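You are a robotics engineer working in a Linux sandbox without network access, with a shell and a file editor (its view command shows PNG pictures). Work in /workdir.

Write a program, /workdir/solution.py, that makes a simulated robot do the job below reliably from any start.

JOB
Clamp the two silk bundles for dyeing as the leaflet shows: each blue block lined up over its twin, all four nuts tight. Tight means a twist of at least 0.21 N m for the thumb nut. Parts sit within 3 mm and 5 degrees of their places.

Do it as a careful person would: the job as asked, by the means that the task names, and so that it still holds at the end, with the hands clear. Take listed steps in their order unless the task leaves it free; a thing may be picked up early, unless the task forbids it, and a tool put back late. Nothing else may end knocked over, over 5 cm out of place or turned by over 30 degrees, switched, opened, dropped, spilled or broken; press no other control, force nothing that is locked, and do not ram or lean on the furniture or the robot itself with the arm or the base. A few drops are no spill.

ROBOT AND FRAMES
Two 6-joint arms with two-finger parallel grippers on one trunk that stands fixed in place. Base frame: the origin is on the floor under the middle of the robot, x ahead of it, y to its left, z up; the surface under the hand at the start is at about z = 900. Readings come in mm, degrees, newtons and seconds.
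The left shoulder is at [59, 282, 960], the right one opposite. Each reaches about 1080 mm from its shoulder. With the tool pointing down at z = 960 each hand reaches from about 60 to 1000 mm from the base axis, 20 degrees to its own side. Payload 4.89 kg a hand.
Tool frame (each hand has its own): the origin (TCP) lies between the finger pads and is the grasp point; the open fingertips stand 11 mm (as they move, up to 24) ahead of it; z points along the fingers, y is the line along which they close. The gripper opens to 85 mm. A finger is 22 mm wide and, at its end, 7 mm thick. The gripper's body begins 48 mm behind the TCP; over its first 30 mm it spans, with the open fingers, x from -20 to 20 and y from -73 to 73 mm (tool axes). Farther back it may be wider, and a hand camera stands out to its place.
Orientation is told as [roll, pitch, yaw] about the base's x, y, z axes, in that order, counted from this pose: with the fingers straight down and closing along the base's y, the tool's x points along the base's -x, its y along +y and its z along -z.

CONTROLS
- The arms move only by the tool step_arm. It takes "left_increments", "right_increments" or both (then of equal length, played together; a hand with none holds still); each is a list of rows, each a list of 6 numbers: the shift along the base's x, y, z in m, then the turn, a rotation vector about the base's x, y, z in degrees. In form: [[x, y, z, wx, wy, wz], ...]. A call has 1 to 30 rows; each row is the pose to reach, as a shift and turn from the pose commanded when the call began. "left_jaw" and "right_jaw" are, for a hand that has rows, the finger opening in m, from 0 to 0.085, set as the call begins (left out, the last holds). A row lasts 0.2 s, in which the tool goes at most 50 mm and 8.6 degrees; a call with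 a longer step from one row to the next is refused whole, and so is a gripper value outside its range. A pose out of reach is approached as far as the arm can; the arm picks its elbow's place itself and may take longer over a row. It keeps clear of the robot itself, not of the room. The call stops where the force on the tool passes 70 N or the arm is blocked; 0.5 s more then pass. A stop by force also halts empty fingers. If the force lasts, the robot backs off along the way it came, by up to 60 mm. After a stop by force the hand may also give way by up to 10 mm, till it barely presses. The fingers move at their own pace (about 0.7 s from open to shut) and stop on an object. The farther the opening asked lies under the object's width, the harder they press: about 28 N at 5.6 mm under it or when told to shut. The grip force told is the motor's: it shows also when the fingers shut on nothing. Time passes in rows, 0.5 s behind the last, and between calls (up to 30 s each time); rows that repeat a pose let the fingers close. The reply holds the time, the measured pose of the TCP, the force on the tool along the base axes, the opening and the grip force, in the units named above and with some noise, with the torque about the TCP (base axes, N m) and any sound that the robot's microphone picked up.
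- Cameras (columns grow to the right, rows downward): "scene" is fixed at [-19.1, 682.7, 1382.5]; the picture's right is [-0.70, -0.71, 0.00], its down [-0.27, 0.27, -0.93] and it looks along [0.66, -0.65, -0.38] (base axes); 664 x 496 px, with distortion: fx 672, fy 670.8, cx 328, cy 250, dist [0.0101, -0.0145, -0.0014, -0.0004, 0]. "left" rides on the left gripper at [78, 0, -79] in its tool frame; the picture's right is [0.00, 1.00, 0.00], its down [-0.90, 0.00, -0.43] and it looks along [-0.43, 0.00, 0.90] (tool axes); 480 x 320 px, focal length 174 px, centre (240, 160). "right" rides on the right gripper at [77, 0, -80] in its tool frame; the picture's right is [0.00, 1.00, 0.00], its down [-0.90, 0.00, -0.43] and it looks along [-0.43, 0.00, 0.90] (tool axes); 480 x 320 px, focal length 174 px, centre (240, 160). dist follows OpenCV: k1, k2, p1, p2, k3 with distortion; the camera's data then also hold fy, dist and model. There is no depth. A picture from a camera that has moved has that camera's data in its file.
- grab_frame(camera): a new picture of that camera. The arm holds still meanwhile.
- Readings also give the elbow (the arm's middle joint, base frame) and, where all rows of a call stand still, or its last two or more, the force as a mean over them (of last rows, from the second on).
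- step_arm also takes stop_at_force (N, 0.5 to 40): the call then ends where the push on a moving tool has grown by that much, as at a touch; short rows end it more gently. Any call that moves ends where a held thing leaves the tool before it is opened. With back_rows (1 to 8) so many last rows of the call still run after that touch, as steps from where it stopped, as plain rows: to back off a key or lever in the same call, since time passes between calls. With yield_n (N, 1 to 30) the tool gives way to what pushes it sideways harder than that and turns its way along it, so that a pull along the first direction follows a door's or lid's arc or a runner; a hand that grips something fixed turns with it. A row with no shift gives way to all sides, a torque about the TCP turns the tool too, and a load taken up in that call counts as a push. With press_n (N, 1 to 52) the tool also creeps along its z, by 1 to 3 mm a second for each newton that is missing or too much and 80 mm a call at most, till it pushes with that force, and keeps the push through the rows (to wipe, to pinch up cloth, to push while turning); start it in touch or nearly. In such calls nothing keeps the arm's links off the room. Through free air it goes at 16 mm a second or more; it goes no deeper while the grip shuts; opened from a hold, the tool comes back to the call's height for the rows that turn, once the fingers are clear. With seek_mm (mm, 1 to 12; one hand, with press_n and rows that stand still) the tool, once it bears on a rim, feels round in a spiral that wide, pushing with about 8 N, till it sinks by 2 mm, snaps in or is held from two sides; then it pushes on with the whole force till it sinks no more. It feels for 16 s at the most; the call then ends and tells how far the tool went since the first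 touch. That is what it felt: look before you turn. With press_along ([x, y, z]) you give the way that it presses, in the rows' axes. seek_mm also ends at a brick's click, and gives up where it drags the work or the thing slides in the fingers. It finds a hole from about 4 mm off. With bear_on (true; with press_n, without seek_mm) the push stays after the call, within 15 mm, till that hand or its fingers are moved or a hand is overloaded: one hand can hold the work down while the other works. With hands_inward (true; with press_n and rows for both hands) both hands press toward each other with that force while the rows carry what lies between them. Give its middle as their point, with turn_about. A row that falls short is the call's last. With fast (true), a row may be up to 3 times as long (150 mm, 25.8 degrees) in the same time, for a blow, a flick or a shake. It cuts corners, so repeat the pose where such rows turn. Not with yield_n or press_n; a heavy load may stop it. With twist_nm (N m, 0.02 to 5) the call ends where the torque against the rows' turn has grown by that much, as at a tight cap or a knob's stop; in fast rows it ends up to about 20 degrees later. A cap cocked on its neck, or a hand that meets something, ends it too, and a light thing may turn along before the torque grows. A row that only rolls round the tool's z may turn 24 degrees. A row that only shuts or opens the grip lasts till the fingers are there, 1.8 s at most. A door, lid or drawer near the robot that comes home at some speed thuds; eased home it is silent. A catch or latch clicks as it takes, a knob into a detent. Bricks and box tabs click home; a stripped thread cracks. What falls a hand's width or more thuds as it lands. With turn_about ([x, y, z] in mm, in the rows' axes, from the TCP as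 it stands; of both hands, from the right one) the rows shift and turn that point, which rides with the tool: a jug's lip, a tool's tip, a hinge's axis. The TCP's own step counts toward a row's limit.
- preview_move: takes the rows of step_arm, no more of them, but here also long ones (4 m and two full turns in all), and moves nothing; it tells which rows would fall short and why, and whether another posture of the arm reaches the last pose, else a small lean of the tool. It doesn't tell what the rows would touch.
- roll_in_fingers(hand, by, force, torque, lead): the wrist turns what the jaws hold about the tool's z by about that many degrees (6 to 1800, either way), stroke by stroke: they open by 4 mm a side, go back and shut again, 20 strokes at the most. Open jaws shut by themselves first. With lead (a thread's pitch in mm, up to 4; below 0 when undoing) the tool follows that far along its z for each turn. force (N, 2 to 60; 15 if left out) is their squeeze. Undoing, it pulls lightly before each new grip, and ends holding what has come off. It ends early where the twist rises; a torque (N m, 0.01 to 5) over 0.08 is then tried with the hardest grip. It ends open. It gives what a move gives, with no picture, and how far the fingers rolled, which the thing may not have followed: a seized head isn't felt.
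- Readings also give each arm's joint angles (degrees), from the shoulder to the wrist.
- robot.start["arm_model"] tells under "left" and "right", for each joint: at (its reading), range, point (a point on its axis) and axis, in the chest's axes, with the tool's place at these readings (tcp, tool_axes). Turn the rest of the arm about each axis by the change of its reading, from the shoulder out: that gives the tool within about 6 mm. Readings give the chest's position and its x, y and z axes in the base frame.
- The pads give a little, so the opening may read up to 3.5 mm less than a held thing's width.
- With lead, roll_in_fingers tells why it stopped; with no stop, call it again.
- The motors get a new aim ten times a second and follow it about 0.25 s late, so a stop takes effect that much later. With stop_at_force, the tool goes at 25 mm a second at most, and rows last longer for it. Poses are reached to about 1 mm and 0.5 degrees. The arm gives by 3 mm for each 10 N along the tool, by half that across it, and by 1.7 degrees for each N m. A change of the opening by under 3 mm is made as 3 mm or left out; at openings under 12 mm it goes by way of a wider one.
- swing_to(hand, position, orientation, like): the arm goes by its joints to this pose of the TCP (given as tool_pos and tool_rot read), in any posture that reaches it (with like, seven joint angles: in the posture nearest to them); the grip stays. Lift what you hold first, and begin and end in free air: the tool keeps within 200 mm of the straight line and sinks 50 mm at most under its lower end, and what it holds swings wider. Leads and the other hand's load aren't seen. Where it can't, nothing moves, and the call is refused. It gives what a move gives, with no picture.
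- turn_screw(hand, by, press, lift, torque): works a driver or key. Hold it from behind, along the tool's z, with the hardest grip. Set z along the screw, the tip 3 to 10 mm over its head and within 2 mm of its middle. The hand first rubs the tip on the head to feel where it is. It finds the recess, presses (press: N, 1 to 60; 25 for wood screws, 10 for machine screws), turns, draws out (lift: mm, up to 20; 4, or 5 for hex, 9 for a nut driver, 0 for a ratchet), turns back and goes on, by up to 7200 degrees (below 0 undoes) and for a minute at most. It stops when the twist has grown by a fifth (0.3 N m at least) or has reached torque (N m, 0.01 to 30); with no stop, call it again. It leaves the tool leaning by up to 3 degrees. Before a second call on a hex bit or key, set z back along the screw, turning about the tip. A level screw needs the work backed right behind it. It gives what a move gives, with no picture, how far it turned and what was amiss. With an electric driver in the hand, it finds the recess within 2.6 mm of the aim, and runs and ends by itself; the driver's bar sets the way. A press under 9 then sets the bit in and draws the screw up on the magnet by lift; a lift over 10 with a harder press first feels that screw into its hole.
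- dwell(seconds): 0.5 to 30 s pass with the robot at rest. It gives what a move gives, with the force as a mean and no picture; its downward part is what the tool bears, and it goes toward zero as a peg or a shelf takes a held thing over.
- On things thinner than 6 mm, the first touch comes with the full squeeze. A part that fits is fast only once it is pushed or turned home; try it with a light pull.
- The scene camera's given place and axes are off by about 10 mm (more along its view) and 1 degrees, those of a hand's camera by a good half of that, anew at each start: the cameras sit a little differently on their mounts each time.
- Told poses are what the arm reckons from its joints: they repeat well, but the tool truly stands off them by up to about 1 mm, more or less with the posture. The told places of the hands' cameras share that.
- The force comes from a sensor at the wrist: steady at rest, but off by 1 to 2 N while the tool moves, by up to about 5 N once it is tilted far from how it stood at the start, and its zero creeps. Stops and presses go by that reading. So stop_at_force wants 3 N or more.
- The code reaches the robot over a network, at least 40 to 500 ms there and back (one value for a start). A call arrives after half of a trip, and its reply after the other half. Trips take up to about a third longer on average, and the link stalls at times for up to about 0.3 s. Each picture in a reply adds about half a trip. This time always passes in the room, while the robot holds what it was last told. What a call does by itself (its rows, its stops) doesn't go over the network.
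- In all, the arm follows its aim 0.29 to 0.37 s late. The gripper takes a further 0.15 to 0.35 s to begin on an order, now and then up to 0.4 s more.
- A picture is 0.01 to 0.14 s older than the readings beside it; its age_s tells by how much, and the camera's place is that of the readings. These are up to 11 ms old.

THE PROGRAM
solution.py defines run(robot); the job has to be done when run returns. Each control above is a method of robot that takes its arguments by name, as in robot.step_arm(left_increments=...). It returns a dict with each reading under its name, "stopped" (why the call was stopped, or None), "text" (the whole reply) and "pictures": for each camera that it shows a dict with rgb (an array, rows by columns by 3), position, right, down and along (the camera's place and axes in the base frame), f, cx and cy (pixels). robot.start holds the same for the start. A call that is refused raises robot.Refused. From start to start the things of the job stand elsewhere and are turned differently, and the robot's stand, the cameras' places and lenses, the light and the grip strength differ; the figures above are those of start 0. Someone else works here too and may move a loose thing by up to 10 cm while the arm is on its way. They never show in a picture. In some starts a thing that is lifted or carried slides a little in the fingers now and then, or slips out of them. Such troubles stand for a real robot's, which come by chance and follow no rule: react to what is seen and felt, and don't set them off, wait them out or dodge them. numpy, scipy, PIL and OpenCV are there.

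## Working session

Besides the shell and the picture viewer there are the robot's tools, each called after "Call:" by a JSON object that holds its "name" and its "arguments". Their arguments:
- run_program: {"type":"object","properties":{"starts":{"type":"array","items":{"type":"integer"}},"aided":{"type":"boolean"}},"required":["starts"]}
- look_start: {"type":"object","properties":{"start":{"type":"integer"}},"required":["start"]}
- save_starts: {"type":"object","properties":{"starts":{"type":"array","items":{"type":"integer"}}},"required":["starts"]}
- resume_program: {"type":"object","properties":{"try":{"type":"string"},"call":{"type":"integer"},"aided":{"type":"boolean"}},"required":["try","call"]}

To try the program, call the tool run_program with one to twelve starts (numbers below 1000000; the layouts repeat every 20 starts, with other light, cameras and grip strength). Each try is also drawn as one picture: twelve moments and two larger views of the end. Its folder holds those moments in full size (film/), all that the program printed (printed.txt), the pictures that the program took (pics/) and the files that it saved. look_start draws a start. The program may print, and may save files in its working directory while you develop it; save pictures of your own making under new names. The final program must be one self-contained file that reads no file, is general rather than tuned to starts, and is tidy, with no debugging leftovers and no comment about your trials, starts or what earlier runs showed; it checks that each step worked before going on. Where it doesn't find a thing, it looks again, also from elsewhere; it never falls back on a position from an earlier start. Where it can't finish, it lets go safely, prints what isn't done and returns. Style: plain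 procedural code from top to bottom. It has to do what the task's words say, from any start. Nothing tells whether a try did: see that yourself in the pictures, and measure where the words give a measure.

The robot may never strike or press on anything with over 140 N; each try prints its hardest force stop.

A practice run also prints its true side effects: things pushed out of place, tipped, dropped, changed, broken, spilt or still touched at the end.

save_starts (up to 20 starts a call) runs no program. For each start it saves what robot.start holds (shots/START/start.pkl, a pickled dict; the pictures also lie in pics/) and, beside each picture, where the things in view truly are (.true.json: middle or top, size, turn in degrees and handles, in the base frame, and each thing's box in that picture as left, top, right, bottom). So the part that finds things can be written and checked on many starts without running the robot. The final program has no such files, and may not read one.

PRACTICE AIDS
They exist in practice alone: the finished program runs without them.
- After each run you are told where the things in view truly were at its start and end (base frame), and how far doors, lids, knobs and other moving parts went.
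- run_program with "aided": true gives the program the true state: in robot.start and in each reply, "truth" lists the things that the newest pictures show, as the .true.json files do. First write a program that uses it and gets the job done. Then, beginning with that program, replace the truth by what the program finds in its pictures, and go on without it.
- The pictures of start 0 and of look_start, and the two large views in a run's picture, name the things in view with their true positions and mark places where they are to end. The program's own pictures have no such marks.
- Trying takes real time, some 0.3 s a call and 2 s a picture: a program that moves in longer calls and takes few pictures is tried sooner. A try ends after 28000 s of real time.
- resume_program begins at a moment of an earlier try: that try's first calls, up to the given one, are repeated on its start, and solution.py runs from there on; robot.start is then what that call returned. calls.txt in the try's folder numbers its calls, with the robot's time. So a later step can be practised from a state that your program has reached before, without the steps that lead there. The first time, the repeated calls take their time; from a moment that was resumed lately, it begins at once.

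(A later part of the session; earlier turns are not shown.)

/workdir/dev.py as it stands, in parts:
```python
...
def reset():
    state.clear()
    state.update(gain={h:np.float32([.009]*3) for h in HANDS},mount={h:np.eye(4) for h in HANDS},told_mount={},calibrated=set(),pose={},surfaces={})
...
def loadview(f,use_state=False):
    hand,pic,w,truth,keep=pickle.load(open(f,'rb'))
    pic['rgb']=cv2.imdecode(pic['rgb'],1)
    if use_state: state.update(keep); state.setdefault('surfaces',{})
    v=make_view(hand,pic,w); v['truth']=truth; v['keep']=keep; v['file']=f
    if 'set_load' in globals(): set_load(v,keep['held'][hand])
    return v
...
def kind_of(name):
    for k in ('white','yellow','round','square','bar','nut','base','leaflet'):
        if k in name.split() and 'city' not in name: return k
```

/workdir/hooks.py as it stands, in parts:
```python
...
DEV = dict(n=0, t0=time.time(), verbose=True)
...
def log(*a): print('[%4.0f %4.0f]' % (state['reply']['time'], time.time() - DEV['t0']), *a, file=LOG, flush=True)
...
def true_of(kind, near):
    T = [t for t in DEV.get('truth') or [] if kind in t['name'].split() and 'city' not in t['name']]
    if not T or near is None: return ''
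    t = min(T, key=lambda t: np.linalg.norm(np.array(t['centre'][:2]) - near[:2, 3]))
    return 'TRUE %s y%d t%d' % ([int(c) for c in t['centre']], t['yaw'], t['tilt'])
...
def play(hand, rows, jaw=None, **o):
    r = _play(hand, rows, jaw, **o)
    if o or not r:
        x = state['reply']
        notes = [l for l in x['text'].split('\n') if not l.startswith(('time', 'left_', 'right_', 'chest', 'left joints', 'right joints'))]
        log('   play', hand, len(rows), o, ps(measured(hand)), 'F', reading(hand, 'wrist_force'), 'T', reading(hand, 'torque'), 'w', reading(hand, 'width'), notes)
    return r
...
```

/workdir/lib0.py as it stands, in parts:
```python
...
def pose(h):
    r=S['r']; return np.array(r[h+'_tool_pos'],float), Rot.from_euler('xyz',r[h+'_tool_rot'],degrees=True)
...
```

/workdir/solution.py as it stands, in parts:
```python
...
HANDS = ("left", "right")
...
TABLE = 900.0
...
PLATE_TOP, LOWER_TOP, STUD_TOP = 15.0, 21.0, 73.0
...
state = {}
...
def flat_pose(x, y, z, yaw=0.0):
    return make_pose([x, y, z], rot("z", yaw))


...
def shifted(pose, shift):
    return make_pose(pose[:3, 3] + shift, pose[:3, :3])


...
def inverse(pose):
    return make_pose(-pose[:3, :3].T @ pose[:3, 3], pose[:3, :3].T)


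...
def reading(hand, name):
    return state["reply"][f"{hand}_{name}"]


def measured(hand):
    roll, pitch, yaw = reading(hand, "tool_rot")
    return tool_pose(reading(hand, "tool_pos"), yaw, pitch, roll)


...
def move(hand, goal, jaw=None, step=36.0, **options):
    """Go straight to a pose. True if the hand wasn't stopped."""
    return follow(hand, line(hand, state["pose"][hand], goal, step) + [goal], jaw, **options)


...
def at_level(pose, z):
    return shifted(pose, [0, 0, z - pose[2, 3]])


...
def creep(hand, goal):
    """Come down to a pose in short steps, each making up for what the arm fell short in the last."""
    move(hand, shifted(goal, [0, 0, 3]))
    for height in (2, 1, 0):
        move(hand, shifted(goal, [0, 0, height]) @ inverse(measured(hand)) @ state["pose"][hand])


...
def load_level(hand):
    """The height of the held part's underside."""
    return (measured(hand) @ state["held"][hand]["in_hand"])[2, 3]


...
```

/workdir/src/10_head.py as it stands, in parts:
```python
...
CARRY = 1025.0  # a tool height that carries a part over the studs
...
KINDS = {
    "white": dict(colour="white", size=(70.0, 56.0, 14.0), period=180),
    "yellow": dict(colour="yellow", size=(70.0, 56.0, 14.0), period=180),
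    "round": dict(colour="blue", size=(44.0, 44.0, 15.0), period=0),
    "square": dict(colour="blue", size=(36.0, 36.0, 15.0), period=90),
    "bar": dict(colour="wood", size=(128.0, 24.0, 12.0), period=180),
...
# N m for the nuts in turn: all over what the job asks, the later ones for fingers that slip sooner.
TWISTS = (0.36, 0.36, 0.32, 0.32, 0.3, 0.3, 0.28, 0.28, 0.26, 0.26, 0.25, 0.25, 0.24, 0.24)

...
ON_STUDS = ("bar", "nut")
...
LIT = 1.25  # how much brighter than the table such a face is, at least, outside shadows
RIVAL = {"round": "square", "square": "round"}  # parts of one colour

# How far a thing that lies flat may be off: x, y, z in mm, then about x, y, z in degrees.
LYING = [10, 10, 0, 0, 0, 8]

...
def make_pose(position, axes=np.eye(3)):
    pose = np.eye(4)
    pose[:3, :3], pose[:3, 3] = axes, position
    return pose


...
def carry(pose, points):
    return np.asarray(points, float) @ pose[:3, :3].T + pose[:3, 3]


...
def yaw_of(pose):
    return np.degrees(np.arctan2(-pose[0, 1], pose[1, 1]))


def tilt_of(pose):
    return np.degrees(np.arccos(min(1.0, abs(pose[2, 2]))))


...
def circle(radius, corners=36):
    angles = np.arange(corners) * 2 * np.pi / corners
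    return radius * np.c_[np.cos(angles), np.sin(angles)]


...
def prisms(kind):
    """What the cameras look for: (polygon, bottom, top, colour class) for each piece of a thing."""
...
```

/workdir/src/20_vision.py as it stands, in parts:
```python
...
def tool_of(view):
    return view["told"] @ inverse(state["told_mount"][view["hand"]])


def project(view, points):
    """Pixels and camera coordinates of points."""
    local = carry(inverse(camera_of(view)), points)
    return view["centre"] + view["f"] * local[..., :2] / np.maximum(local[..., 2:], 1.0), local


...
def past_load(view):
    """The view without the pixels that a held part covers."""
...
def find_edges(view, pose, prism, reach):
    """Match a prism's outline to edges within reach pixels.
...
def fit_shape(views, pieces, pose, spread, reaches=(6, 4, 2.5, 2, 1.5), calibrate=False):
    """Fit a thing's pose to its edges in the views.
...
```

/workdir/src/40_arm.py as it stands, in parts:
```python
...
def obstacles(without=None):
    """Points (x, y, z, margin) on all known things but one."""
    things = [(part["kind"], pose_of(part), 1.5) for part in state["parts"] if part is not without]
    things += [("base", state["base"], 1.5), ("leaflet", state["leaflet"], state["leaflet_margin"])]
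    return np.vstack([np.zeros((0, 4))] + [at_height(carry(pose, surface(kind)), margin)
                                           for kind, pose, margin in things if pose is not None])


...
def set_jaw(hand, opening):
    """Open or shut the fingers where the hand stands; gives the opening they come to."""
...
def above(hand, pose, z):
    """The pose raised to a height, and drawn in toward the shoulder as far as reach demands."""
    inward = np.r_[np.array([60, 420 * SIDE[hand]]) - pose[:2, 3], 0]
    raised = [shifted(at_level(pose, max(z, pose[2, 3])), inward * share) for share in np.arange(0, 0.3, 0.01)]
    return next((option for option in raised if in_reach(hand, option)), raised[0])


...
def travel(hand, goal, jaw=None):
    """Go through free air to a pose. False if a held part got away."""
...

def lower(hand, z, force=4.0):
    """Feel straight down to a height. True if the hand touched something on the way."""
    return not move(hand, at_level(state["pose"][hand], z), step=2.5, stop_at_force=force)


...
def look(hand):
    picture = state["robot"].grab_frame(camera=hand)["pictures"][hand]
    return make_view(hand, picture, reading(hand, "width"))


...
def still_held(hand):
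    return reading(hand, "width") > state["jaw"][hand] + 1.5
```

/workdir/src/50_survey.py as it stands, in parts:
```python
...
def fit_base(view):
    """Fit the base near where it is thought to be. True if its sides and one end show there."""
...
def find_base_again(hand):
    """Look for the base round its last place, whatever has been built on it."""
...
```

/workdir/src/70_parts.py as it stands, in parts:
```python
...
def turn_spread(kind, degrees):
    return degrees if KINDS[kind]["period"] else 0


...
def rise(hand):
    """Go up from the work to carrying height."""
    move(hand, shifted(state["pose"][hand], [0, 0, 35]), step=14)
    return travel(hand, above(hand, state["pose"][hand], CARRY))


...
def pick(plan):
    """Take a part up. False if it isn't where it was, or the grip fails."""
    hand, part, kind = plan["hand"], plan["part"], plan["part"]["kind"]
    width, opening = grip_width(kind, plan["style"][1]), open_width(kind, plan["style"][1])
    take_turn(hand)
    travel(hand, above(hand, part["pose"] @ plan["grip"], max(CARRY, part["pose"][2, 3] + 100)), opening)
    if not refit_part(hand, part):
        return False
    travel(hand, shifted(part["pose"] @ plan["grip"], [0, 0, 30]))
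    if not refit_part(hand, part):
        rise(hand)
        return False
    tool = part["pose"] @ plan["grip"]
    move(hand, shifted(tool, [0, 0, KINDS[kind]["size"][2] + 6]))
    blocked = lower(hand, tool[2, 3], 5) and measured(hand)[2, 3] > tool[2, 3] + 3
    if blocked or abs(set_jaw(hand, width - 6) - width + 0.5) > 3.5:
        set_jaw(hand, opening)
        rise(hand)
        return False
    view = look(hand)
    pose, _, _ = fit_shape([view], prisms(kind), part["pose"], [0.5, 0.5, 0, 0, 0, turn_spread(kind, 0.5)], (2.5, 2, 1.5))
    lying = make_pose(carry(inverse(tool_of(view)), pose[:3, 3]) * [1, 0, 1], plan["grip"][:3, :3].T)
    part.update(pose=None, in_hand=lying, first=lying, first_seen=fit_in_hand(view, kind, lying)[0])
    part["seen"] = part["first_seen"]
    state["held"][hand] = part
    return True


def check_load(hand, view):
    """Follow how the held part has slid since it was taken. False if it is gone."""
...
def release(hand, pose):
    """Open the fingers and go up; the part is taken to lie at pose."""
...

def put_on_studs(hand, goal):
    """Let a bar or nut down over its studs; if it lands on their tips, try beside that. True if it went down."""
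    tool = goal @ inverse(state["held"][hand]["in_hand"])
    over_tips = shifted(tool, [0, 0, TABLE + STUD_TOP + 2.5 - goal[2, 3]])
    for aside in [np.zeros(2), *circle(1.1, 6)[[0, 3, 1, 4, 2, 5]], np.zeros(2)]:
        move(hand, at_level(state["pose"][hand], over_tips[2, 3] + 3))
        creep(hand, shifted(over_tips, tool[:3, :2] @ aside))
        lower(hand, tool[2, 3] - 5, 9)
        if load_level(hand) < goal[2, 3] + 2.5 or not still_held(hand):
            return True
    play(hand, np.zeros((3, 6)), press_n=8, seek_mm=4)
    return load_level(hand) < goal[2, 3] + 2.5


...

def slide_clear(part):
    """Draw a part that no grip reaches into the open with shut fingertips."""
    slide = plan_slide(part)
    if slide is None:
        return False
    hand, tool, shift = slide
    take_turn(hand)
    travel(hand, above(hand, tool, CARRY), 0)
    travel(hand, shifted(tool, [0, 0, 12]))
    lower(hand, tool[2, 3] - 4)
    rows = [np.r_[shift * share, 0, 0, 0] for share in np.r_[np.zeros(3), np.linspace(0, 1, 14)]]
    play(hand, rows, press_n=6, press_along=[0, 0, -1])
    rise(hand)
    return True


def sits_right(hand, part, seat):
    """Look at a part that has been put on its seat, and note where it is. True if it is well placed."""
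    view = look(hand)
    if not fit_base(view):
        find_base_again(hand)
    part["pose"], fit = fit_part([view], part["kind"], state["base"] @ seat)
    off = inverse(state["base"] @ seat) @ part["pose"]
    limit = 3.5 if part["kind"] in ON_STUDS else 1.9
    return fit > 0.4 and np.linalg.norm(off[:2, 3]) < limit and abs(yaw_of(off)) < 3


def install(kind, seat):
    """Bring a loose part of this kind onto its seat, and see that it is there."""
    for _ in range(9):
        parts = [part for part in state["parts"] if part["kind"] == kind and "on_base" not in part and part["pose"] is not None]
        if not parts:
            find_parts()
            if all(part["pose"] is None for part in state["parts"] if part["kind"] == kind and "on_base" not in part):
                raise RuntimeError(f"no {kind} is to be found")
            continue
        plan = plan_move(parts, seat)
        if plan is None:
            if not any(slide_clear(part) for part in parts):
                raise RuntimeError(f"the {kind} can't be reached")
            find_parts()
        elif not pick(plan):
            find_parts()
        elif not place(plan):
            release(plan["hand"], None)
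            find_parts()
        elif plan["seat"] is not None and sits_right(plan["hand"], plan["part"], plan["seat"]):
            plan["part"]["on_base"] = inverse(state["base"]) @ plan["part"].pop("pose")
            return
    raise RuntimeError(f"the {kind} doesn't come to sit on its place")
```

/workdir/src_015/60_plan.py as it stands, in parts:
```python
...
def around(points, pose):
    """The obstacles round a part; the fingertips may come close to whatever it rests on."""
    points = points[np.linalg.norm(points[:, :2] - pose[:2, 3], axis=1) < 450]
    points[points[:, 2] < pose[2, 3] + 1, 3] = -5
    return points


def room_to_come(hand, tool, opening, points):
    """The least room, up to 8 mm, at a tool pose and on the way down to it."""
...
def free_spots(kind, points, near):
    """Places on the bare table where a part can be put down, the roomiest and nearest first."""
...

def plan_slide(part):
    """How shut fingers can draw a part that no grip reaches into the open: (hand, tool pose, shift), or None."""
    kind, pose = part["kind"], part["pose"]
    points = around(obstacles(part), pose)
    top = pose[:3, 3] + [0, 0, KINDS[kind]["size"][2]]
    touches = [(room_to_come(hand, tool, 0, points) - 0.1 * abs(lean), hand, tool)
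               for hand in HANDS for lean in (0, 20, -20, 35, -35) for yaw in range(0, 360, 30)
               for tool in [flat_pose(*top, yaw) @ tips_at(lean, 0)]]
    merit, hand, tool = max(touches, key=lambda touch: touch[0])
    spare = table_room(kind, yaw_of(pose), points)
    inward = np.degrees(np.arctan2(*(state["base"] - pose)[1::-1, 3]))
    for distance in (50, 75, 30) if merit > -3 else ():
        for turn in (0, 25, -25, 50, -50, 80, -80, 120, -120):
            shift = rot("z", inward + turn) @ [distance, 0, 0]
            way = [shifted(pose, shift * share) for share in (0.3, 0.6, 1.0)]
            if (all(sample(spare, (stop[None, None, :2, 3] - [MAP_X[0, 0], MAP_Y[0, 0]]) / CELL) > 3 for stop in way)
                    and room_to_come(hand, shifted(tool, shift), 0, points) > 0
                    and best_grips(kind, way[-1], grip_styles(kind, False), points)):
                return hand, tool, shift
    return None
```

```bash
cd /workdir && grep -E "\] place plan.*-> False|\] pick plan.*-> False|sits_right.*-> False" runs/01[2-6]*/log.txt | sed -E 's/cost.*\) ->/->/' | cut -c1-200; echo; grep -E "check_load" runs/01[3-6]*/log.txt | python -c "
import sys,re,numpy as np
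for l in sys.stdin:
    m=re.search(r'seen-first \[(.*?)\]',l)
    if m:
        a=np.array(m.group(1).split(),float)
        if np.linalg.norm(a)>1.8: print(l[:200].rstrip())
"; grep -n -A12 "pick plan(round ('left', False, -24" runs/016_start133/log.txt | cut -c1-300 | head -8
```

```text
runs/015_start100/log.txt:[ 430  547] sits_right left nut@(596.7 114.4 967.6) y0.3 t0.0 (-35.0 0.0 67.6) y90.0 t0.0 -> False (-2.8 8.6 0.0) y0.0 t0.0 TRUE [597, 115, 976] y-87 t0
runs/015_start107/log.txt:[ 270  306] pick plan(bar ('right', False, 0, 0) -> False 
runs/015_start107/log.txt:[ 301  337] pick plan(bar ('right', False, 0, 0) -> False 
runs/015_start107/log.txt:[ 332  366] pick plan(bar ('right', False, 0, 0) -> False 
runs/015_start107/log.txt:[ 362  396] pick plan(bar ('right', False, 0, 0) -> False 
runs/015_start107/log.txt:[ 394  426] pick plan(bar ('right', False, 0, 0) -> False 
runs/015_start107/log.txt:[ 424  452] pick plan(bar ('right', False, 0, 0) -> False 
runs/015_start107/log.txt:[ 455  480] pick plan(bar ('right', False, 0, 0) -> False 
runs/015_start107/log.txt:[ 486  508] pick plan(bar ('right', False, 0, 0) -> False 
runs/015_start107/log.txt:[ 516  536] pick plan(bar ('right', False, 0, 0) -> False 
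runs/015_start108/log.txt:[ 128  145] sits_right right white@(756.4 5.0 921.0) y-89.8 t0.0 (-85.0 0.0 21.0) y-0.0 t0.0 -> False (-2.3 0.7 0.0) y0.2 t0.0 TRUE [756, 6, 928] y-90 t0
runs/015_start108/log.txt:[ 166  184] sits_right left white@(756.4 6.1 921.0) y-89.9 t0.0 (-85.0 0.0 21.0) y-0.0 t0.0 -> False (-1.6 0.9 0.0) y0.1 t0.0 TRUE [756, 6, 928] y-90 t0
runs/015_start108/log.txt:[ 210  230] pick plan(yellow ('left', False, 24, 0) -> False 
runs/016_start122/log.txt:[ 114  127] sits_right right white@(664.9 51.6 921.0) y-84.4 t0.0 (-85.0 0.0 21.0) y-0.0 t0.0 -> False (5.1 0.5 0.0) y0.2 t0.0 TRUE [665, 52, 928] y-84 t0
runs/016_start122/log.txt:[ 235  249] pick plan(square ('left', False, 0, 0) -> False 
runs/016_start127/log.txt:[ 257  261] pick plan(bar ('right', False, 0, 0) -> False 
runs/016_start128/log.txt:[ 459  448] pick plan(nut ('right', False, 0, 0) -> False 
runs/016_start131/log.txt:[ 410  399] sits_right right nut@(713.0 -16.6 967.6) y4.7 t0.0 (35.0 0.0 67.6) y90.0 t0.0 -> False (0.0 0.0 0.0) y0.0 t0.0 TRUE [707, 53, 976] y-123 t0
runs/016_start131/log.txt:[ 412  401] pick plan(nut ('right', False, 0, 0) -> False 
runs/016_start131/log.txt:[ 538  509] sits_right right nut@(716.9 -116.7 967.6) y-10.4 t0.0 (135.0 -0.0 67.6) y75.0 t0.0 -> False (-3.6 -1.0 0.0) y-0.0 t0.0 TRUE [721, -116, 970] y-138 t180
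runs/016_start131/log.txt:[ 544  513] pick plan(nut ('right', False, 0, 0) -> False 
runs/016_start133/log.txt:[ 179  195] place plan(round ('left', False, -24, 0) -> False 

runs/015_start100/log.txt:[ 196  217] check_load left v35 -> True in_hand [ 0.1   0.   31.87] seen-first [-0.18 -0.1   5.96] (603.1 154.0 993.2) y15.0 t0.2 | TRUE [604, 155, 1001] y-163 t0
runs/015_start100/log.txt:[ 198  220] check_load left v36 -> True in_hand [ 0.06  0.   31.96] seen-first [-0.22 -0.09  6.04] (603.8 153.6 955.6) y14.9 t0.2 | TRUE [605, 154, 964] y-163 t0
runs/015_start100/log.txt:[ 262  290] check_load left v47 -> True in_hand [ 0.11 -0.   30.68] seen-first [-0.31 -0.13  3.38] (603.6 153.4 994.9) y90.2 t0.2 | TRUE [604, 155, 1001] y-90 t0
runs/015_start100/log.txt:[ 264  293] check_load left v48 -> True in_hand [-0.08 -0.   31.22] seen-first [-0.5  -0.2   3.92] (603.6 153.1 980.4) y90.2 t0.1 | TRUE [604, 155, 987] y-90 t0
runs/015_start100/log.txt:[ 299  334] check_load left v53 -> True in_hand [ 2.64  0.   26.35] seen-first [ 1.44  0.01 -1.1 ] (603.4 -17.3 999.3) y-90.0 t0.3 | TRUE [605, -14, 1004] y90 t0
runs/015_start108/log.txt:[ 118  135] check_load right v24 -> True in_hand [-4.14 -0.   25.56] seen-first [-4.43 -0.18  2.34] (756.5 0.2 939.1) y-90.1 t3.6 | TRUE [755, 1, 948] y-90 t0
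runs/016_start121/log.txt:[ 147  159] check_load left v30 -> True in_hand [ 0.3  0.  22.1] seen-first [-1.69  0.33  1.04] (657.0 -114.1 941.5) y89.9 t0.2 | TRUE [655, -115, 947] y-90 t0
runs/016_start121/log.txt:[ 186  199] check_load right v35 -> True in_hand [ 3.69  0.   21.25] seen-first [ 1.26  0.3  -6.13] (655.4 58.2 1002.8) y-59.9 t5.0 | TRUE [656, 57, 1005] y-81 t0
runs/016_start121/log.txt:[ 188  202] check_load right v36 -> True in_hand [ 3.85  0.   21.2 ] seen-first [ 1.42  0.31 -6.17] (655.3 54.8 954.8) y-60.3 t0.3 | TRUE [656, 54, 957] y-81 t5
runs/016_start121/log.txt:[ 199  216] check_load right v37 -> True in_hand [ 1.58  0.   23.38] seen-first [ 0.84  0.3  -6.45] (656.7 52.7 1002.2) y-60.3 t4.1 | TRUE [656, 53, 1006] y-81 t1
runs/016_start121/log.txt:[ 201  219] check_load right v38 -> True in_hand [ 1.57  0.   23.35] seen-first [ 0.57  0.21 -6.09] (655.8 54.4 955.2) y-60.3 t1.1 | TRUE [655, 55, 959] y-82 t5
runs/016_start122/log.txt:[ 102  115] check_load right v24 -> True in_hand [ 6.12 -0.   24.55] seen-first [ 5.51 -0.02  1.46] (663.5 60.8 939.6) y-84.2 t3.6 | TRUE [664, 56, 948] y-84 t0
runs/016_start126/log.txt:[ 420  406] check_load right v71 -> True in_hand [ 0.73  0.   26.52] seen-first [-1.46 -0.13  1.64] (571.3 46.8 998.9) y16.5 t0.4 | TRUE [571, 46, 1006] y92 t0
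runs/016_start126/log.txt:[ 422  407] check_load right v72 -> True in_hand [ 0.73  0.   26.63] seen-first [-1.37 -0.07  1.63] (570.3 47.2 982.4) y16.5 t0.4 | TRUE [570, 47, 990] y92 t0
runs/016_start127/log.txt:[ 111  118] check_load right v23 -> True in_hand [ 0.7   0.   30.53] seen-first [0.4  0.11 6.85] (602.8 15.0 994.2) y-89.6 t0.1 | TRUE [603, 15, 1002] y90 t1
runs/016_start127/log.txt:[ 113  120] check_load right v24 -> True in_hand [ 0.7  0.  31. ] seen-first [0.82 0.1  6.76] (602.7 14.5 940.2) y-89.6 t0.1 | TRUE [603, 15, 948] y90 t1
runs/016_start127/log.txt:[ 228  233] check_load left v41 -> True in_hand [ 0.05  0.   32.6 ] seen-first [ 1.33 -0.01  5.34] (603.2 -156.2 991.9) y135.3 t0.3 | TRUE [604, -156, 1000] y0 t1
runs/016_start127/log.txt:[ 230  235] check_load left v42 -> True in_hand [ 0.05  0.   32.67] seen-first [ 1.37 -0.01  5.36] (603.2 -156.4 954.6) y135.3 t0.1 | TRUE [604, -157, 962] y0 t1
runs/016_start127/log.txt:[ 308  308] check_load right v56 -> True in_hand [ 0.97  0.   28.47] seen-first [-0.1   0.15  1.98] (603.0 14.4 981.7) y-89.8 t0.0 | TRUE [604, 15, 988] y90 t0
runs/016_start128/log.txt:[  96  111] check_load right v24 -> True in_hand [ 1.14  0.   18.15] seen-first [ 1.81  0.92 -7.19] (755.0 5.1 945.7) y-90.2 t0.1 | TRUE [755, 5, 948] y-90 t0
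runs/016_start128/log.txt:[ 202  218] check_load right v41 -> True in_hand [-0.22  0.   27.66] seen-first [2.95 0.   0.13] (752.7 -167.9 997.7) y-135.2 t0.2 | TRUE [755, -165, 1002] y180 t2
runs/016_start128/log.txt:[ 204  220] check_load right v42 -> True in_hand [-4.02  0.   31.5 ] seen-first [-0.56 -0.01  3.58] (756.8 -163.2 950.3) y-135.2 t0.2 | TRUE [757, -163, 959] y180 t2
runs/016_start128/log.txt:[ 444  436] check_load right v82 -> True in_hand [ 0.17  0.   33.83] seen-first [-5.1   0.18  5.  ] (854.3 -246.1 993.6) y104.8 t4.7 | TRUE [848, -247, 1004] y-161 t0
runs/016_start128/log.txt:[ 445  438] check_load right v83 -> True in_hand [-0.88  0.   35.1 ] seen-first [-6.15  0.29  6.27] (849.1 -247.7 918.9) y104.7 t1.0 | TRUE [841, -249, 929] y-161 t5
runs/016_start130/log.txt:[ 141  155] check_load left v29 -> True in_hand [ 0.58  0.   26.7 ] seen-first [1.71 0.5  2.24] (566.9 16.8 935.3) y-86.6 t3.5 | TRUE [567, 18, 947] y-87 t0
runs/016_start130/log.txt:[ 330  326] check_load right v58 -> True in_hand [-7.28  0.   31.39] seen-first [-1.74  0.03  3.04] (741.9 -62.8 993.4) y90.1 t0.0 | TRUE [741, -62, 998] y90 t2
runs/016_start130/log.txt:[ 332  329] check_load right v59 -> True in_hand [-7.3   0.   31.43] seen-first [-1.69  0.04  3.  ] (741.7 -63.0 920.6) y90.1 t0.0 | TRUE [741, -62, 925] y90 t2
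runs/016_start131/log.txt:[ 132  142] check_load left v29 -> True in_hand [-0.75  0.   20.47] seen-first [-2.18  0.05  0.85] (716.1 -66.5 1003.8) y94.6 t0.1 | TRUE [717, -66, 1009] y94 t0
runs/016_start131/log.txt:[ 186  196] check_load right v36 -> True in_hand [-5.99  0.   28.46] seen-first [-2.39  0.02  3.41] (703.4 103.7 953.6) y154.3 t2.6 | TRUE [703, 104, 959] y155 t0
runs/016_start131/log.txt:[ 288  298] check_load right v53 -> True in_hand [-0.24  0.   30.03] seen-first [0.27 0.06 2.34] (716.7 -67.0 995.3) y94.8 t0.4 | TRUE [717, -69, 1001] y95 t0
runs/016_start131/log.txt:[ 289  300] check_load right v54 -> True in_hand [-0.24  0.   30.01] seen-first [0.19 0.03 2.44] (716.9 -65.7 982.8) y94.7 t0.4 | TRUE [717, -67, 988] y95 t0
runs/016_start131/log.txt:[ 525  497] check_load right v96 -> True in_hand [-0.55 -0.   25.94] seen-first [-1.43 -0.33  1.52] (720.1 -116.6 982.4) y-10.4 t0.1 | TRUE [723, -116, 990] y-150 t180
runs/016_start133/log.txt:[ 113  130] check_load left v24 -> True in_hand [ 0.42 -0.   21.87] seen-first [-1.82 -0.5   1.42] (655.5 104.5 941.6) y90.2 t0.2 | TRUE [655, 104, 948] y90 t0
runs/016_start133/log.txt:[ 263  279] check_load left v50 -> True in_hand [-0.84  0.   33.11] seen-first [0.69 0.12 6.16] (654.1 -66.0 992.0) y45.2 t3.4 | TRUE [654, -67, 1000] y0 t2
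runs/016_start133/log.txt:[ 264  282] check_load left v51 -> True in_hand [-0.84  0.   33.16] seen-first [0.59 0.12 6.34] (653.9 -65.9 954.9) y45.2 t0.5 | TRUE [654, -67, 963] y0 t1
93:[ 176  191] pick plan(round ('left', False, -24, 0) cost 22 tgt (654.4 104.3 935.0) y-29.9 t0.0 ) -> True 
94-[ 179  195]    play left 3 {} (774.8 -187.3 1024.4) y-45.1 t23.8 F [0.1, -0.2, -1.1] T [-0.02, -0.01, 0.0] w 36.4 ['stopped in row 3 (left hand): the held thing left the tool; the commanded pose is now the measured one']
95-[ 179  195] place plan(round ('left', False, -24, 0) cost 22 tgt (654.4 104.3 935.0) y-29.9 t0.0 ) -> False 
96-[ 187  202] look 35 left (674.2 309.4 1215.3) y-0.0 t0.2 w 84.7
97-[ 190  204] look 36 left (614.4 149.4 1150.2) y-0.0 t0.2 w 84.7
98-[ 192  205] look 37 left (724.4 169.2 1110.1) y-0.1 t0.1 w 84.7
99-[ 199  212] look 38 right (674.8 -269.6 1214.5) y-0.2 t0.1 w 85.0
100-[ 201  214] look 39 right (614.7 -110.0 1150.4) y-0.2 t0.2 w 85.0
```

```bash
cd /workdir && sed -n 262,266p runs/016_start131/calls.txt && cat > resume_lib.py <<'EOF'


def restore(robot, f):
    keep = pickle.load(open(f, 'rb'))[4]
    state.update(keep)
    state.update(robot=robot, reply=robot.start, surfaces={})
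    for hand in HANDS:
        if state["held"][hand] is None or np.linalg.norm((state["pose"][hand] - measured(hand))[:3, 3]) > 1.5:
            state["pose"][hand] = measured(hand)


def truth_near(hand, kind):
    DEV['truth'] = state["robot"].grab_frame(camera=hand).get('truth')
    return true_of(kind, state["pose"][hand])
EOF
cat > build_exp.sh <<'EOF'
#!/bin/bash
cd /workdir; cat src/*.py hooks.py resume_lib.py exp.py > solution.py; python -m py_compile solution.py
EOF
cat > exp.py <<'EOF'


def run(robot):
    restore(robot, '/workdir/runs/016_start131/v072.pkl')
    hand = "right"
    for jaw in (24, 20, 14, 0, 20):
        play(hand, np.zeros((6, 6)), jaw)
        print(jaw, reading(hand, "width"), reading(hand, "gripper_force"))
    goal = state["base"] @ flat_pose(35, 0, 67.6, 90)
    tool = goal @ inverse(state["held"][hand]["in_hand"])
    over_tips = shifted(tool, [0, 0, TABLE + STUD_TOP + 2.5 - goal[2, 3]])
    for force, step in ((5, 1.2), (9, 1.2), (9, 2.5)):
        for dx in (0.5, 1.5, -0.5, 2.2, -1.2):
            move(hand, at_level(state["pose"][hand], over_tips[2, 3] + 3))
            creep(hand, shifted(over_tips, -tool[:3, 0] * dx))
            a = measured(hand)
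            move(hand, at_level(state["pose"][hand], tool[2, 3] - 5), step=step, stop_at_force=force)
            print(force, step, dx, (a - tool)[:2, 3] @ tool[:2, :2] * [-1, 1], (measured(hand) - tool)[:2, 3] @ tool[:2, :2] * [-1, 1], '%.1f' % load_level(hand), reading(hand, "width"), truth_near(hand, 'nut'), true_of('base', tool))
    move(hand, at_level(state["pose"][hand], over_tips[2, 3] + 10))
EOF
./build_exp.sh
```

```text
262 388.6 s step_arm
263 388.6 s grab_frame
264 389.8 s step_arm
265 389.9 s grab_frame
266 391.1 s step_arm
```

Call:
{"name": "resume_program", "arguments": {"try": "runs/016_start131", "call": 265, "aided": true}}

```text
start 131: the program ran to its end; ended at 518 s after 111 calls; force stops 0; side effects: clamp nut2 is still touched; picture: runs/019_start131/film.png
truly, at the start (base frame, mm): dye clamp base middle [711.0, 18.0, 936.0], turned -85.0 degrees; white silk bundle middle [696.0, -222.0, 907.0], turned 10.0 degrees; round resist block middle [840.0, -276.0, 907.0], turned 1.0 degrees; clamp bar middle [825.0, 52.0, 906.0], turned -99.0 degrees; yellow silk bundle middle [680.0, 263.0, 907.0], turned 60.0 degrees; square resist block middle [835.0, 172.0, 907.0], turned 52.0 degrees; clamp bar middle [826.0, -101.0, 906.0], turned 81.0 degrees; thumb nut middle [832.0, 280.0, 908.0], turned -80.0 degrees; thumb nut middle [613.0, 92.0, 908.0], turned -112.0 degrees; thumb nut middle [619.0, -200.0, 908.0], turned -131.0 degrees; thumb nut middle [832.0, -211.0, 908.0], turned 94.0 degrees
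truly, at the end (base frame, mm): dye clamp base middle [708.0, 15.0, 944.0], turned -84.0 degrees; white silk bundle middle [700.0, 101.0, 932.0], turned -84.0 degrees; round resist block middle [699.0, 100.0, 946.0], turned 156.0 degrees; clamp bar middle [700.0, 101.0, 960.0], turned -84.0 degrees; yellow silk bundle middle [716.0, -71.0, 940.0], turned 96.0 degrees; square resist block middle [716.0, -70.0, 954.0], turned 97.0 degrees; clamp bar middle [717.0, -69.0, 968.0], turned 96.0 degrees; thumb nut middle [694.0, 151.0, 977.0], turned -87.0 degrees; thumb nut middle [704.0, 52.0, 982.0], turned -122.0 degrees; thumb nut middle [711.0, -18.0, 985.0], turned -138.0 degrees; thumb nut middle [832.0, -211.0, 908.0], turned 94.0 degrees
24 29.3 18.0
20 29.3 23.3
14 29.3 24.1
0 29.3 23.9
20 29.3 23.9
5 1.2 0.5 [0.59 0.14] [0.87 0.04] 972.4 29.3 TRUE [712, -17, 980] y-127 t0 TRUE [710, 18, 936] y-85 t0
5 1.2 1.5 [ 1.36 -0.67] [ 1.15 -0.06] 968.1 28.7 TRUE [713, -17, 976] y-131 t0 TRUE [710, 18, 936] y-85 t0
5 1.2 -0.5 [-0.83  0.33] [-0.43 -0.03] 969.4 27.5 TRUE [712, -17, 976] y-139 t0 TRUE [709, 18, 936] y-85 t0
5 1.2 2.2 [2.23 0.29] [1.79 0.24] 970.0 27.5 TRUE [714, -16, 976] y-138 t0 TRUE [711, 18, 936] y-85 t0
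5 1.2 -1.2 [-1.1  -0.11] [-1.13 -0.2 ] 970.6 27.5 TRUE [711, -18, 976] y-139 t0 TRUE [707, 17, 936] y-84 t0
9 1.2 0.5 [ 0.3  -0.07] [ 0.63 -0.62] 970.9 27.5 TRUE [713, -17, 976] y-138 t0 TRUE [709, 17, 936] y-84 t0
9 1.2 1.5 [ 1.81 -0.3 ] [ 1.37 -0.35] 971.5 27.5 TRUE [714, -17, 976] y-138 t0 TRUE [710, 18, 936] y-83 t0
9 1.2 -0.5 [-0.91 -0.17] [-0.3   0.03] 972.0 27.5 TRUE [712, -17, 976] y-138 t0 TRUE [708, 17, 936] y-84 t0
9 1.2 2.2 [ 1.88 -0.11] [ 1.68 -0.36] 972.5 27.5 TRUE [714, -17, 976] y-138 t0 TRUE [710, 18, 936] y-83 t0
9 1.2 -1.2 [-1.82 -0.06] [-1.37 -0.86] 973.4 27.5 TRUE [711, -19, 976] y-138 t0 TRUE [707, 16, 936] y-84 t0
9 2.5 0.5 [ 0.16 -0.45] [ 0.21 -1.21] 973.4 27.5 TRUE [713, -18, 976] y-138 t0 TRUE [709, 16, 936] y-84 t0
9 2.5 1.5 [ 1.68 -0.36] [ 2.   -0.37] 974.2 27.5 TRUE [714, -17, 976] y-138 t0 TRUE [710, 18, 936] y-83 t0
9 2.5 -0.5 [-0.98 -0.36] [-0.69 -0.46] 974.7 27.5 TRUE [712, -18, 976] y-138 t0 TRUE [708, 17, 936] y-84 t0
9 2.5 2.2 [1.6  0.31] [2.01 0.27] 975.0 27.5 TRUE [714, -17, 976] y-138 t0 TRUE [710, 18, 936] y-83 t0
9 2.5 -1.2 [-0.49  0.1 ] [-0.46  0.2 ] 975.3 27.5 TRUE [711, -17, 976] y-138 t0 TRUE [708, 17, 936] y-84 t0
```

```bash
cd /workdir && cat > t16.py <<'EOF'
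import re,glob,sys,numpy as np
np.set_printoptions(precision=2,suppress=True)
R=[]
for d in sorted(sum([glob.glob(a) for a in sys.argv[1:]],[])):
    L=open(d+'/log.txt').read().split('\n'); kind=None
    for i,l in enumerate(L):
        m=re.search(r'\] pick plan\((\w+)',l)
        if m: kind=m.group(1)
        m=re.search(r'look \d+ (\w+) \(.*?\) y([-\d.]+)',l)
        if m: yaw=np.radians(float(m.group(2))); hand=m.group(1)
        m=re.search(r'check_load .*in_hand \[(.*?)\].*\(([-\d.]+) ([-\d.]+) ([\d.]+)\).*TRUE \[(.*?)\]',l)
        if m and kind=='nut':
            b=re.search(r'fit_base .*True \(([-\d.]+) ([-\d.]+) .*TRUE \[(.*?)\]',L[i+1])
            if not b: continue
            c,s=np.cos(yaw),np.sin(yaw); M=np.array([[c,s],[-s,c]])
            T=np.array(m.group(5).split(','),float)
            en=M@(np.array([m.group(2),m.group(3)],float)-T[:2]); eb=M@(np.array(b.groups()[:2],float)-np.array(b.group(3).split(','),float)[:2])
            R.append([hand=='left',float(m.group(4))<990,*en,*eb,*(en-eb),float(m.group(4))+8-T[2],float(m.group(1).split()[0]),int(d.split('start')[1])])
R=np.array(R); R=R[np.abs(R[:,6:8]).max(1)<2.5]
print('nut err, base err, rel, z err, in_hand x')
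for h in (1,0):
    for low in (0,1):
        q=R[(R[:,0]==h)&(R[:,1]==low)]; print('left' if h else 'right',low,len(q),q[:,2:10].mean(0),q[:,2:10].std(0))
print(np.corrcoef(R[:,[2,4,6,8,9]].T))
EOF
python t16.py 'runs/016_start*' 'runs/015_start*'
cat > exp.py <<'EOF'


def run(robot):
    restore(robot, '/workdir/runs/016_start131/v072.pkl')
    hand = "right"
    state["pose"][hand] = measured(hand)
    play(hand, np.zeros((3, 6)))
    print(reading(hand, "mean force"), load_level(hand), truth_near(hand, 'nut'))
    for k in range(5):
        play(hand, [[0, 0, 1.5, 0, 0, 0]] * 5)
        print(reading(hand, "mean force"), reading(hand, "wrist_force"), load_level(hand), truth_near(hand, 'nut'), true_of('base', state["base"]))
EOF
./build_exp.sh
```

```text
nut err, base err, rel, z err, in_hand x
left 0 26 [ 0.57 -0.22 -0.06 -0.38  0.64  0.16  0.22  0.14] [0.61 0.74 0.67 0.67 0.54 0.76 0.34 0.41]
left 1 27 [ 0.56 -0.18 -0.2  -0.49  0.76  0.31  0.04  0.05] [0.7  0.6  0.64 0.69 0.52 0.73 0.5  0.5 ]
right 0 31 [ 0.44 -0.08 -0.21 -0.03  0.66 -0.05 -0.   -0.1 ] [0.66 0.55 0.58 0.63 0.76 0.54 0.47 0.48]
right 1 29 [ 0.56 -0.4  -0.25 -0.06  0.81 -0.34 -0.13 -0.09] [0.44 0.57 0.6  0.69 0.48 0.61 0.45 0.48]
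[[ 1.    0.53  0.46 -0.15  0.01]
 [ 0.53  1.   -0.5   0.    0.11]
 [ 0.46 -0.5   1.   -0.15 -0.1 ]
 [-0.15  0.   -0.15  1.    0.29]
 [ 0.01  0.11 -0.1   0.29  1.  ]]
```

Call:
{"name": "resume_program", "arguments": {"try": "runs/016_start131", "call": 277, "aided": true}}

```text
start 131: the program ran to its end; ended at 416 s after 12 calls; force stops 0; side effects: clamp nut2 is still touched; picture: runs/020_start131/film.png
truly, at the start (base frame, mm): dye clamp base middle [711.0, 18.0, 936.0], turned -85.0 degrees; white silk bundle middle [696.0, -222.0, 907.0], turned 10.0 degrees; round resist block middle [840.0, -276.0, 907.0], turned 1.0 degrees; clamp bar middle [825.0, 52.0, 906.0], turned -99.0 degrees; yellow silk bundle middle [680.0, 263.0, 907.0], turned 60.0 degrees; square resist block middle [835.0, 172.0, 907.0], turned 52.0 degrees; clamp bar middle [826.0, -101.0, 906.0], turned 81.0 degrees; thumb nut middle [832.0, 280.0, 908.0], turned -80.0 degrees; thumb nut middle [613.0, 92.0, 908.0], turned -112.0 degrees; thumb nut middle [619.0, -200.0, 908.0], turned -131.0 degrees; thumb nut middle [832.0, -211.0, 908.0], turned 94.0 degrees
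truly, at the end (base frame, mm): dye clamp base middle [710.0, 18.0, 936.0], turned -85.0 degrees; white silk bundle middle [704.0, 104.0, 928.0], turned -86.0 degrees; round resist block middle [703.0, 102.0, 942.0], turned 155.0 degrees; clamp bar middle [704.0, 103.0, 956.0], turned -85.0 degrees; yellow silk bundle middle [717.0, -68.0, 928.0], turned 95.0 degrees; square resist block middle [717.0, -68.0, 942.0], turned 96.0 degrees; clamp bar middle [717.0, -68.0, 956.0], turned 94.0 degrees; thumb nut middle [699.0, 152.0, 976.0], turned -88.0 degrees; thumb nut middle [707.0, 53.0, 976.0], turned -123.0 degrees; thumb nut middle [711.0, -17.0, 986.0], turned -139.0 degrees; thumb nut middle [832.0, -211.0, 908.0], turned 94.0 degrees
[0.62, 0.04, -0.42] 968.5798388457023 TRUE [711, -18, 978] y-139 t13
[0.51, -0.31, -0.43] [0.6, 0.1, -0.1] 970.1798388457023 TRUE [711, -18, 980] y-139 t13 TRUE [710, 18, 936] y-85 t0
[0.29, 0.13, -0.07] [0.5, 0.3, 0.2] 971.4798388457023 TRUE [711, -18, 981] y-139 t13 TRUE [710, 18, 936] y-85 t0
[-0.14, 0.08, -0.19] [-0.2, 0.0, 0.0] 972.9798388457023 TRUE [711, -17, 982] y-139 t13 TRUE [710, 18, 936] y-85 t0
[0.05, -0.25, -0.01] [0.3, -0.3, 0.3] 974.5798388457023 TRUE [711, -17, 984] y-139 t13 TRUE [710, 18, 936] y-85 t0
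[-0.04, -0.2, -0.39] [-0.4, -0.4, -0.4] 976.4798388457023 TRUE [711, -17, 986] y-139 t13 TRUE [710, 18, 936] y-85 t0
```

```bash
cd /workdir && cat > t17.py <<'EOF'
from dev import *
import re,sys
R=[]
for d in sorted(glob.glob('runs/016_start*')):
    L=open(d+'/log.txt').read().split('\n')
    for i,l in enumerate(L):
        m=re.search(r'fit_in_hand v(\d+) nut',l)
        if m and 'pick plan' in L[i+1]:
            reset(); v=loadview(f'{d}/v{int(m.group(1)):03d}.pkl',True)
            tool=tool_of(v)
            if tilt_of(tool)>3: continue
            T=min([t for t in v['truth'] if 'nut' in t['name']],key=lambda t:np.linalg.norm(np.array(t['centre'][:2])-tool[:2,3]))
            if T['tilt']>5: continue
            p0=flat_pose(*tool[:2,3],900); row=[]
            for pieces in ([(circle(14.9),5.,16.,'dark')],[(circle(14.9),6.,16.,'dark')],[(circle(3.2,12),16.,16.,'hole')],prisms('nut')):
                p,s,_=fit_shape([v],pieces,p0,[2,2,0,0,0,0],(4,2.5,2,1.5))
                row.append(-(p[:2,3]-T['centre'][:2])@tool[:2,0])
            # signed residuals of the near and far edge at the truth
            pt=flat_pose(*T['centre'][:2],900,yaw_of(tool))
            (w,px,n,_),_,_=find_edges(v,pt,(circle(14.9),5.,16.,'dark'),3)
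            e=np.sum((px-project(v,w)[0])*n,axis=1); near=w[:,2]<910
            row+=[e[near].mean(),e[~near].mean(),-(tool[:2,3]-T['centre'][:2])@tool[:2,0]]
            R.append(row)
R=np.array(R); print(len(R)); print('hub5 hub6 hole both | near px, far px | tool'); print(R.mean(0),R.std(0)); print((R[:,0]-R[:,2]).std())
EOF
python t17.py
```

```text
48
hub5 hub6 hole both | near px, far px | tool
[ 0.55  0.23  0.61  0.58 -0.6   0.48  0.55] [0.56 0.56 0.54 0.55 0.64 0.66 0.75]
0.08902216824457666
```

```bash
cd /workdir && cat > t18.py <<'EOF'
from dev import *
import re,sys
R={}
for d in sorted(glob.glob('runs/016_start*')):
    L=open(d+'/log.txt').read().split('\n')
    for i,l in enumerate(L):
        m=re.search(r'fit_in_hand v(\d+) (\w+)',l)
        if m and 'pick plan' in L[i+1]:
            kind=m.group(2); row=[]
            for back in (0,1,2):
                reset(); v=loadview(f'{d}/v{int(m.group(1))-back:03d}.pkl',True)
                tool=tool_of(v)
                if back==0: near=tool[:2,3]
                T=min([t for t in v['truth'] if kind_of(t['name'])==kind],key=lambda t:np.linalg.norm(np.array(t['centre'][:2])-near))
                p0=flat_pose(*T['centre'][:2],T['centre'][2]>915 and 921 or 900,T['yaw']+45*(kind=='square'))
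                p,s,_=fit_shape([v],prisms(kind),p0,[2,2,0,0,0,turn_spread(kind,2)],(4,2.5,2,1.5))
                row.append(-(p[:2,3]-T['centre'][:2])@tool[:2,0])
            if np.abs(row).max()<3: R.setdefault(kind,[]).append(row+[int(d[-3:]),v['hand']=='left'])
for k,r in R.items():
    r=np.array(r); print(k,len(r),r.mean(0)[:3],r.std(0)[:3])
r=np.array(R['nut']+R['round']+R['square'])
print(' '.join('%d%s:%s'%(s,'RL'[h],np.round(r[(r[:,3]==s)&(r[:,4]==h),0],1)) for s in np.unique(r[:,3]) for h in (0,1)))
EOF
python t18.py
```

```text
white 14 [-0.04  0.31  0.02] [0.66 0.62 0.51]
yellow 12 [0.52 0.47 0.26] [0.51 0.72 0.69]
round 13 [ 0.23  0.24 -0.04] [0.69 0.63 0.5 ]
square 12 [0.56 0.38 0.29] [0.62 0.51 0.58]
bar 29 [ 0.32  0.06 -0.28] [0.74 0.75 0.65]
nut 52 [0.59 0.47 0.22] [0.55 0.54 0.62]
121R:[0.7 0.4 1.  0.3] 121L:[1.6 1.2 1.3] 122R:[-0.1  0.5 -0.3] 122L:[0.5 0.7 0.1] 123R:[ 0.1 -0.3 -0.  -0. ] 123L:[0.7 0.9] 126R:[-0.   0.2] 126L:[ 0.4 -0.6 -0.4 -0.1] 127R:[0.2 0.6 0.7 0.3] 127L:[0.4 0.8] 128R:[ 0.4 -0.1 -0.2  0.1  0.3 -0.5  0.2] 128L:[] 130R:[0.4 1.2 1.1 1.6 1.5] 130L:[0.] 131R:[0.6 1.1 0.9 0.5] 131L:[0.2 0.6 1.8 0.5] 133R:[-0.4] 133L:[ 0.3  0.1  1.   0.3 -0.3 -0.1] 137R:[ 1.   0.5  0.5 -0.3] 137L:[0.4 0.5] 138R:[1.2] 138L:[0.3 0.2 0.2 1.1 0.8] 139R:[0.5 0.8] 139L:[2.1 1.8 1.5 2.1]
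```

```bash
cd /workdir && rm -rf src_016 && cp -r src src_016 && python - <<'EOF'
import re
def sub(f,a,b):
    s=open(f).read(); assert s.count(a)==1,(f,a,s.count(a)); open(f,'w').write(s.replace(a,b))
H='src/10_head.py'; P='src/70_parts.py'; N='src/80_nuts.py'; L='src/60_plan.py'
sub(H,'''TWISTS = (0.36, 0.36, 0.32, 0.32, 0.3, 0.3, 0.28, 0.28, 0.26, 0.26, 0.25, 0.25, 0.24, 0.24)''','''TWISTS = np.linspace(0.35, 0.25, 16).round(3).tolist()''')
sub(H,'''RIVAL = {"round": "square", "square": "round"}  # parts of one colour
''','''RIVAL = {"round": "square", "square": "round"}  # parts of one colour
SOFT = ("white", "yellow")
NEAR_BIAS = 0.6  # a part between the fingers shows this much farther from the camera than it is
''')
sub(P,'''    if blocked or abs(set_jaw(hand, width - 6) - width + 0.5) > 3.5:''','''    if blocked or abs(set_jaw(hand, width - (6 if kind in SOFT else 9)) - width + 0.5) > 3.5:''')
sub(P,'''    lying = make_pose(carry(inverse(tool_of(view)), pose[:3, 3]) * [1, 0, 1], plan["grip"][:3, :3].T)''',
'''    lying = make_pose(carry(inverse(tool_of(view)), pose[:3, 3]) * [1, 0, 1] + [NEAR_BIAS, 0, 0], plan["grip"][:3, :3].T)''')
s=open(P).read()
a=s.index('def put_on_studs'); b=s.index('def slide_clear')
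s=s[:a]+'''def on_its_studs(hand, goal, free_force):
    """True if the held bar is down on its block, or if the held nut withstands a light pull."""
    if state["held"][hand]["kind"] == "bar":
        return load_level(hand) < goal[2, 3] + 2.5
    play(hand, [[0, 0, 2.2, 0, 0, 0]] * 4)
    pull = free_force - reading(hand, "wrist_force")[2]
    play(hand, [[0, 0, -2.2, 0, 0, 0]] * 2)
    return pull > 1.5


def put_on_studs(hand, goal):
    """Let a bar or nut down over its studs; if it lands on their tips, try beside that. True if it went on."""
    tool = goal @ inverse(state["held"][hand]["in_hand"])
    over_tips = shifted(tool, [0, 0, TABLE + STUD_TOP + 2.5 - goal[2, 3]])
    for aside in [np.zeros(2), *circle(1.0, 6)[[3, 0, 4, 2, 1, 5]], np.zeros(2)]:
        move(hand, at_level(state["pose"][hand], over_tips[2, 3] + 3))
        creep(hand, shifted(over_tips, tool[:3, :2] @ aside))
        free_force = reading(hand, "wrist_force")[2]
        lower(hand, tool[2, 3] - 5, 9, 1.5)
        if on_its_studs(hand, goal, free_force):
            return True
        if load_level(hand) < goal[2, 3] + 2.5 or not still_held(hand):
            return False  # it has tipped or slid in the fingers
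    play(hand, np.zeros((3, 6)), press_n=8, seek_mm=4)
    return on_its_studs(hand, goal, free_force)


def place(plan):
    """Carry the held part to its seat or spot and put it down. False if it gets lost on the way.

    A part that doesn't go on its seat is put on the table instead, to be taken anew.
    """
    hand, part = plan["hand"], plan["part"]

    def goal():
        return plan["target"] if plan["seat"] is None else state["base"] @ plan["seat"]

    def tool():
        return goal() @ inverse(part["in_hand"])

    for attempt in range(4):
        on_base = plan["seat"] is not None
        threading = on_base and part["kind"] in ON_STUDS
        if not rise(hand) or not travel(hand, above(hand, tool(), CARRY)):
            return False
        view = look(hand)
        if not check_load(hand, view):
            return False
        if on_base and not fit_base(past_load(view)):
            find_base_again(hand)
            if not travel(hand, above(hand, tool(), CARRY)):
                return False
        gap = TABLE + STUD_TOP + 9 - goal()[2, 3] if threading else 20
        if not travel(hand, shifted(tool(), [0, 0, gap])):
            return False
        view = look(hand)
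        if not check_load(hand, view):
            return False
        if on_base:
            fit_base(past_load(view))
        if threading:
            down = put_on_studs(hand, goal())
        else:
            creep(hand, shifted(tool(), [0, 0, gap - 5]))
            lower(hand, tool()[2, 3] - 5)
            down = load_level(hand) < goal()[2, 3] + (5 if on_base else 9)
        if not still_held(hand):
            return False
        if down:
            release(hand, goal())
            return True
        if threading or attempt:
            plan.update(plan_aside(hand))
    raise RuntimeError(f"the {part['kind']} doesn't go down on its place")


'''+s[b:]
open(P,'w').write(s)
sub(P,'''        elif plan["seat"] is not None and sits_right(plan["hand"], plan["part"], plan["seat"]):''',
'''        elif plan["seat"] is not None and (kind == "nut" or sits_right(plan["hand"], plan["part"], plan["seat"])):''')
sub(P,'''    limit = 3.5 if part["kind"] in ON_STUDS else 1.9''','''    limit = 3.5 if part["kind"] == "bar" else 1.9''')
sub('src/40_arm.py','''def lower(hand, z, force=4.0):
    """Feel straight down to a height. True if the hand touched something on the way."""
    return not move(hand, at_level(state["pose"][hand], z), step=2.5, stop_at_force=force)''','''def lower(hand, z, force=4.0, step=2.5):
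    """Feel straight down to a height. True if the hand touched something on the way."""
    return not move(hand, at_level(state["pose"][hand], z), step=step, stop_at_force=force)''')
sub(L,'''def plan_slide(part):''','''def plan_aside(hand):
    """A move that puts the held part on a free spot of the table."""
    part, points, now = state["held"][hand], obstacles(), state["pose"][hand]
    for spot in free_spots(part["kind"], points, now[:2, 3]):
        targets = [spot @ flat_pose(0, 0, 0, turn) for turn in range(0, 360, KINDS[part["kind"]]["period"] or 15)]
        for target in sorted(targets, key=lambda option: abs(yaw_of(inverse(now @ part["in_hand"]) @ option))):
            opening = min(85.0, state["jaw"][hand] + RELEASE)
            if room_to_come(hand, target @ inverse(part["in_hand"]), opening, around(points, target)) > 0:
                return dict(hand=hand, part=part, seat=None, target=target)
    raise RuntimeError(f"there is no room to put the {part['kind']} down")


def plan_slide(part):''')
EOF
grep -n '"jaw"\]\[hand\] + 20' src/*.py
```

```text
src/70_parts.py:86:    set_jaw(hand, min(85.0, state["jaw"][hand] + 20))
src/80_nuts.py:137:                set_jaw(hand, min(85.0, state["jaw"][hand] + 20))
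```

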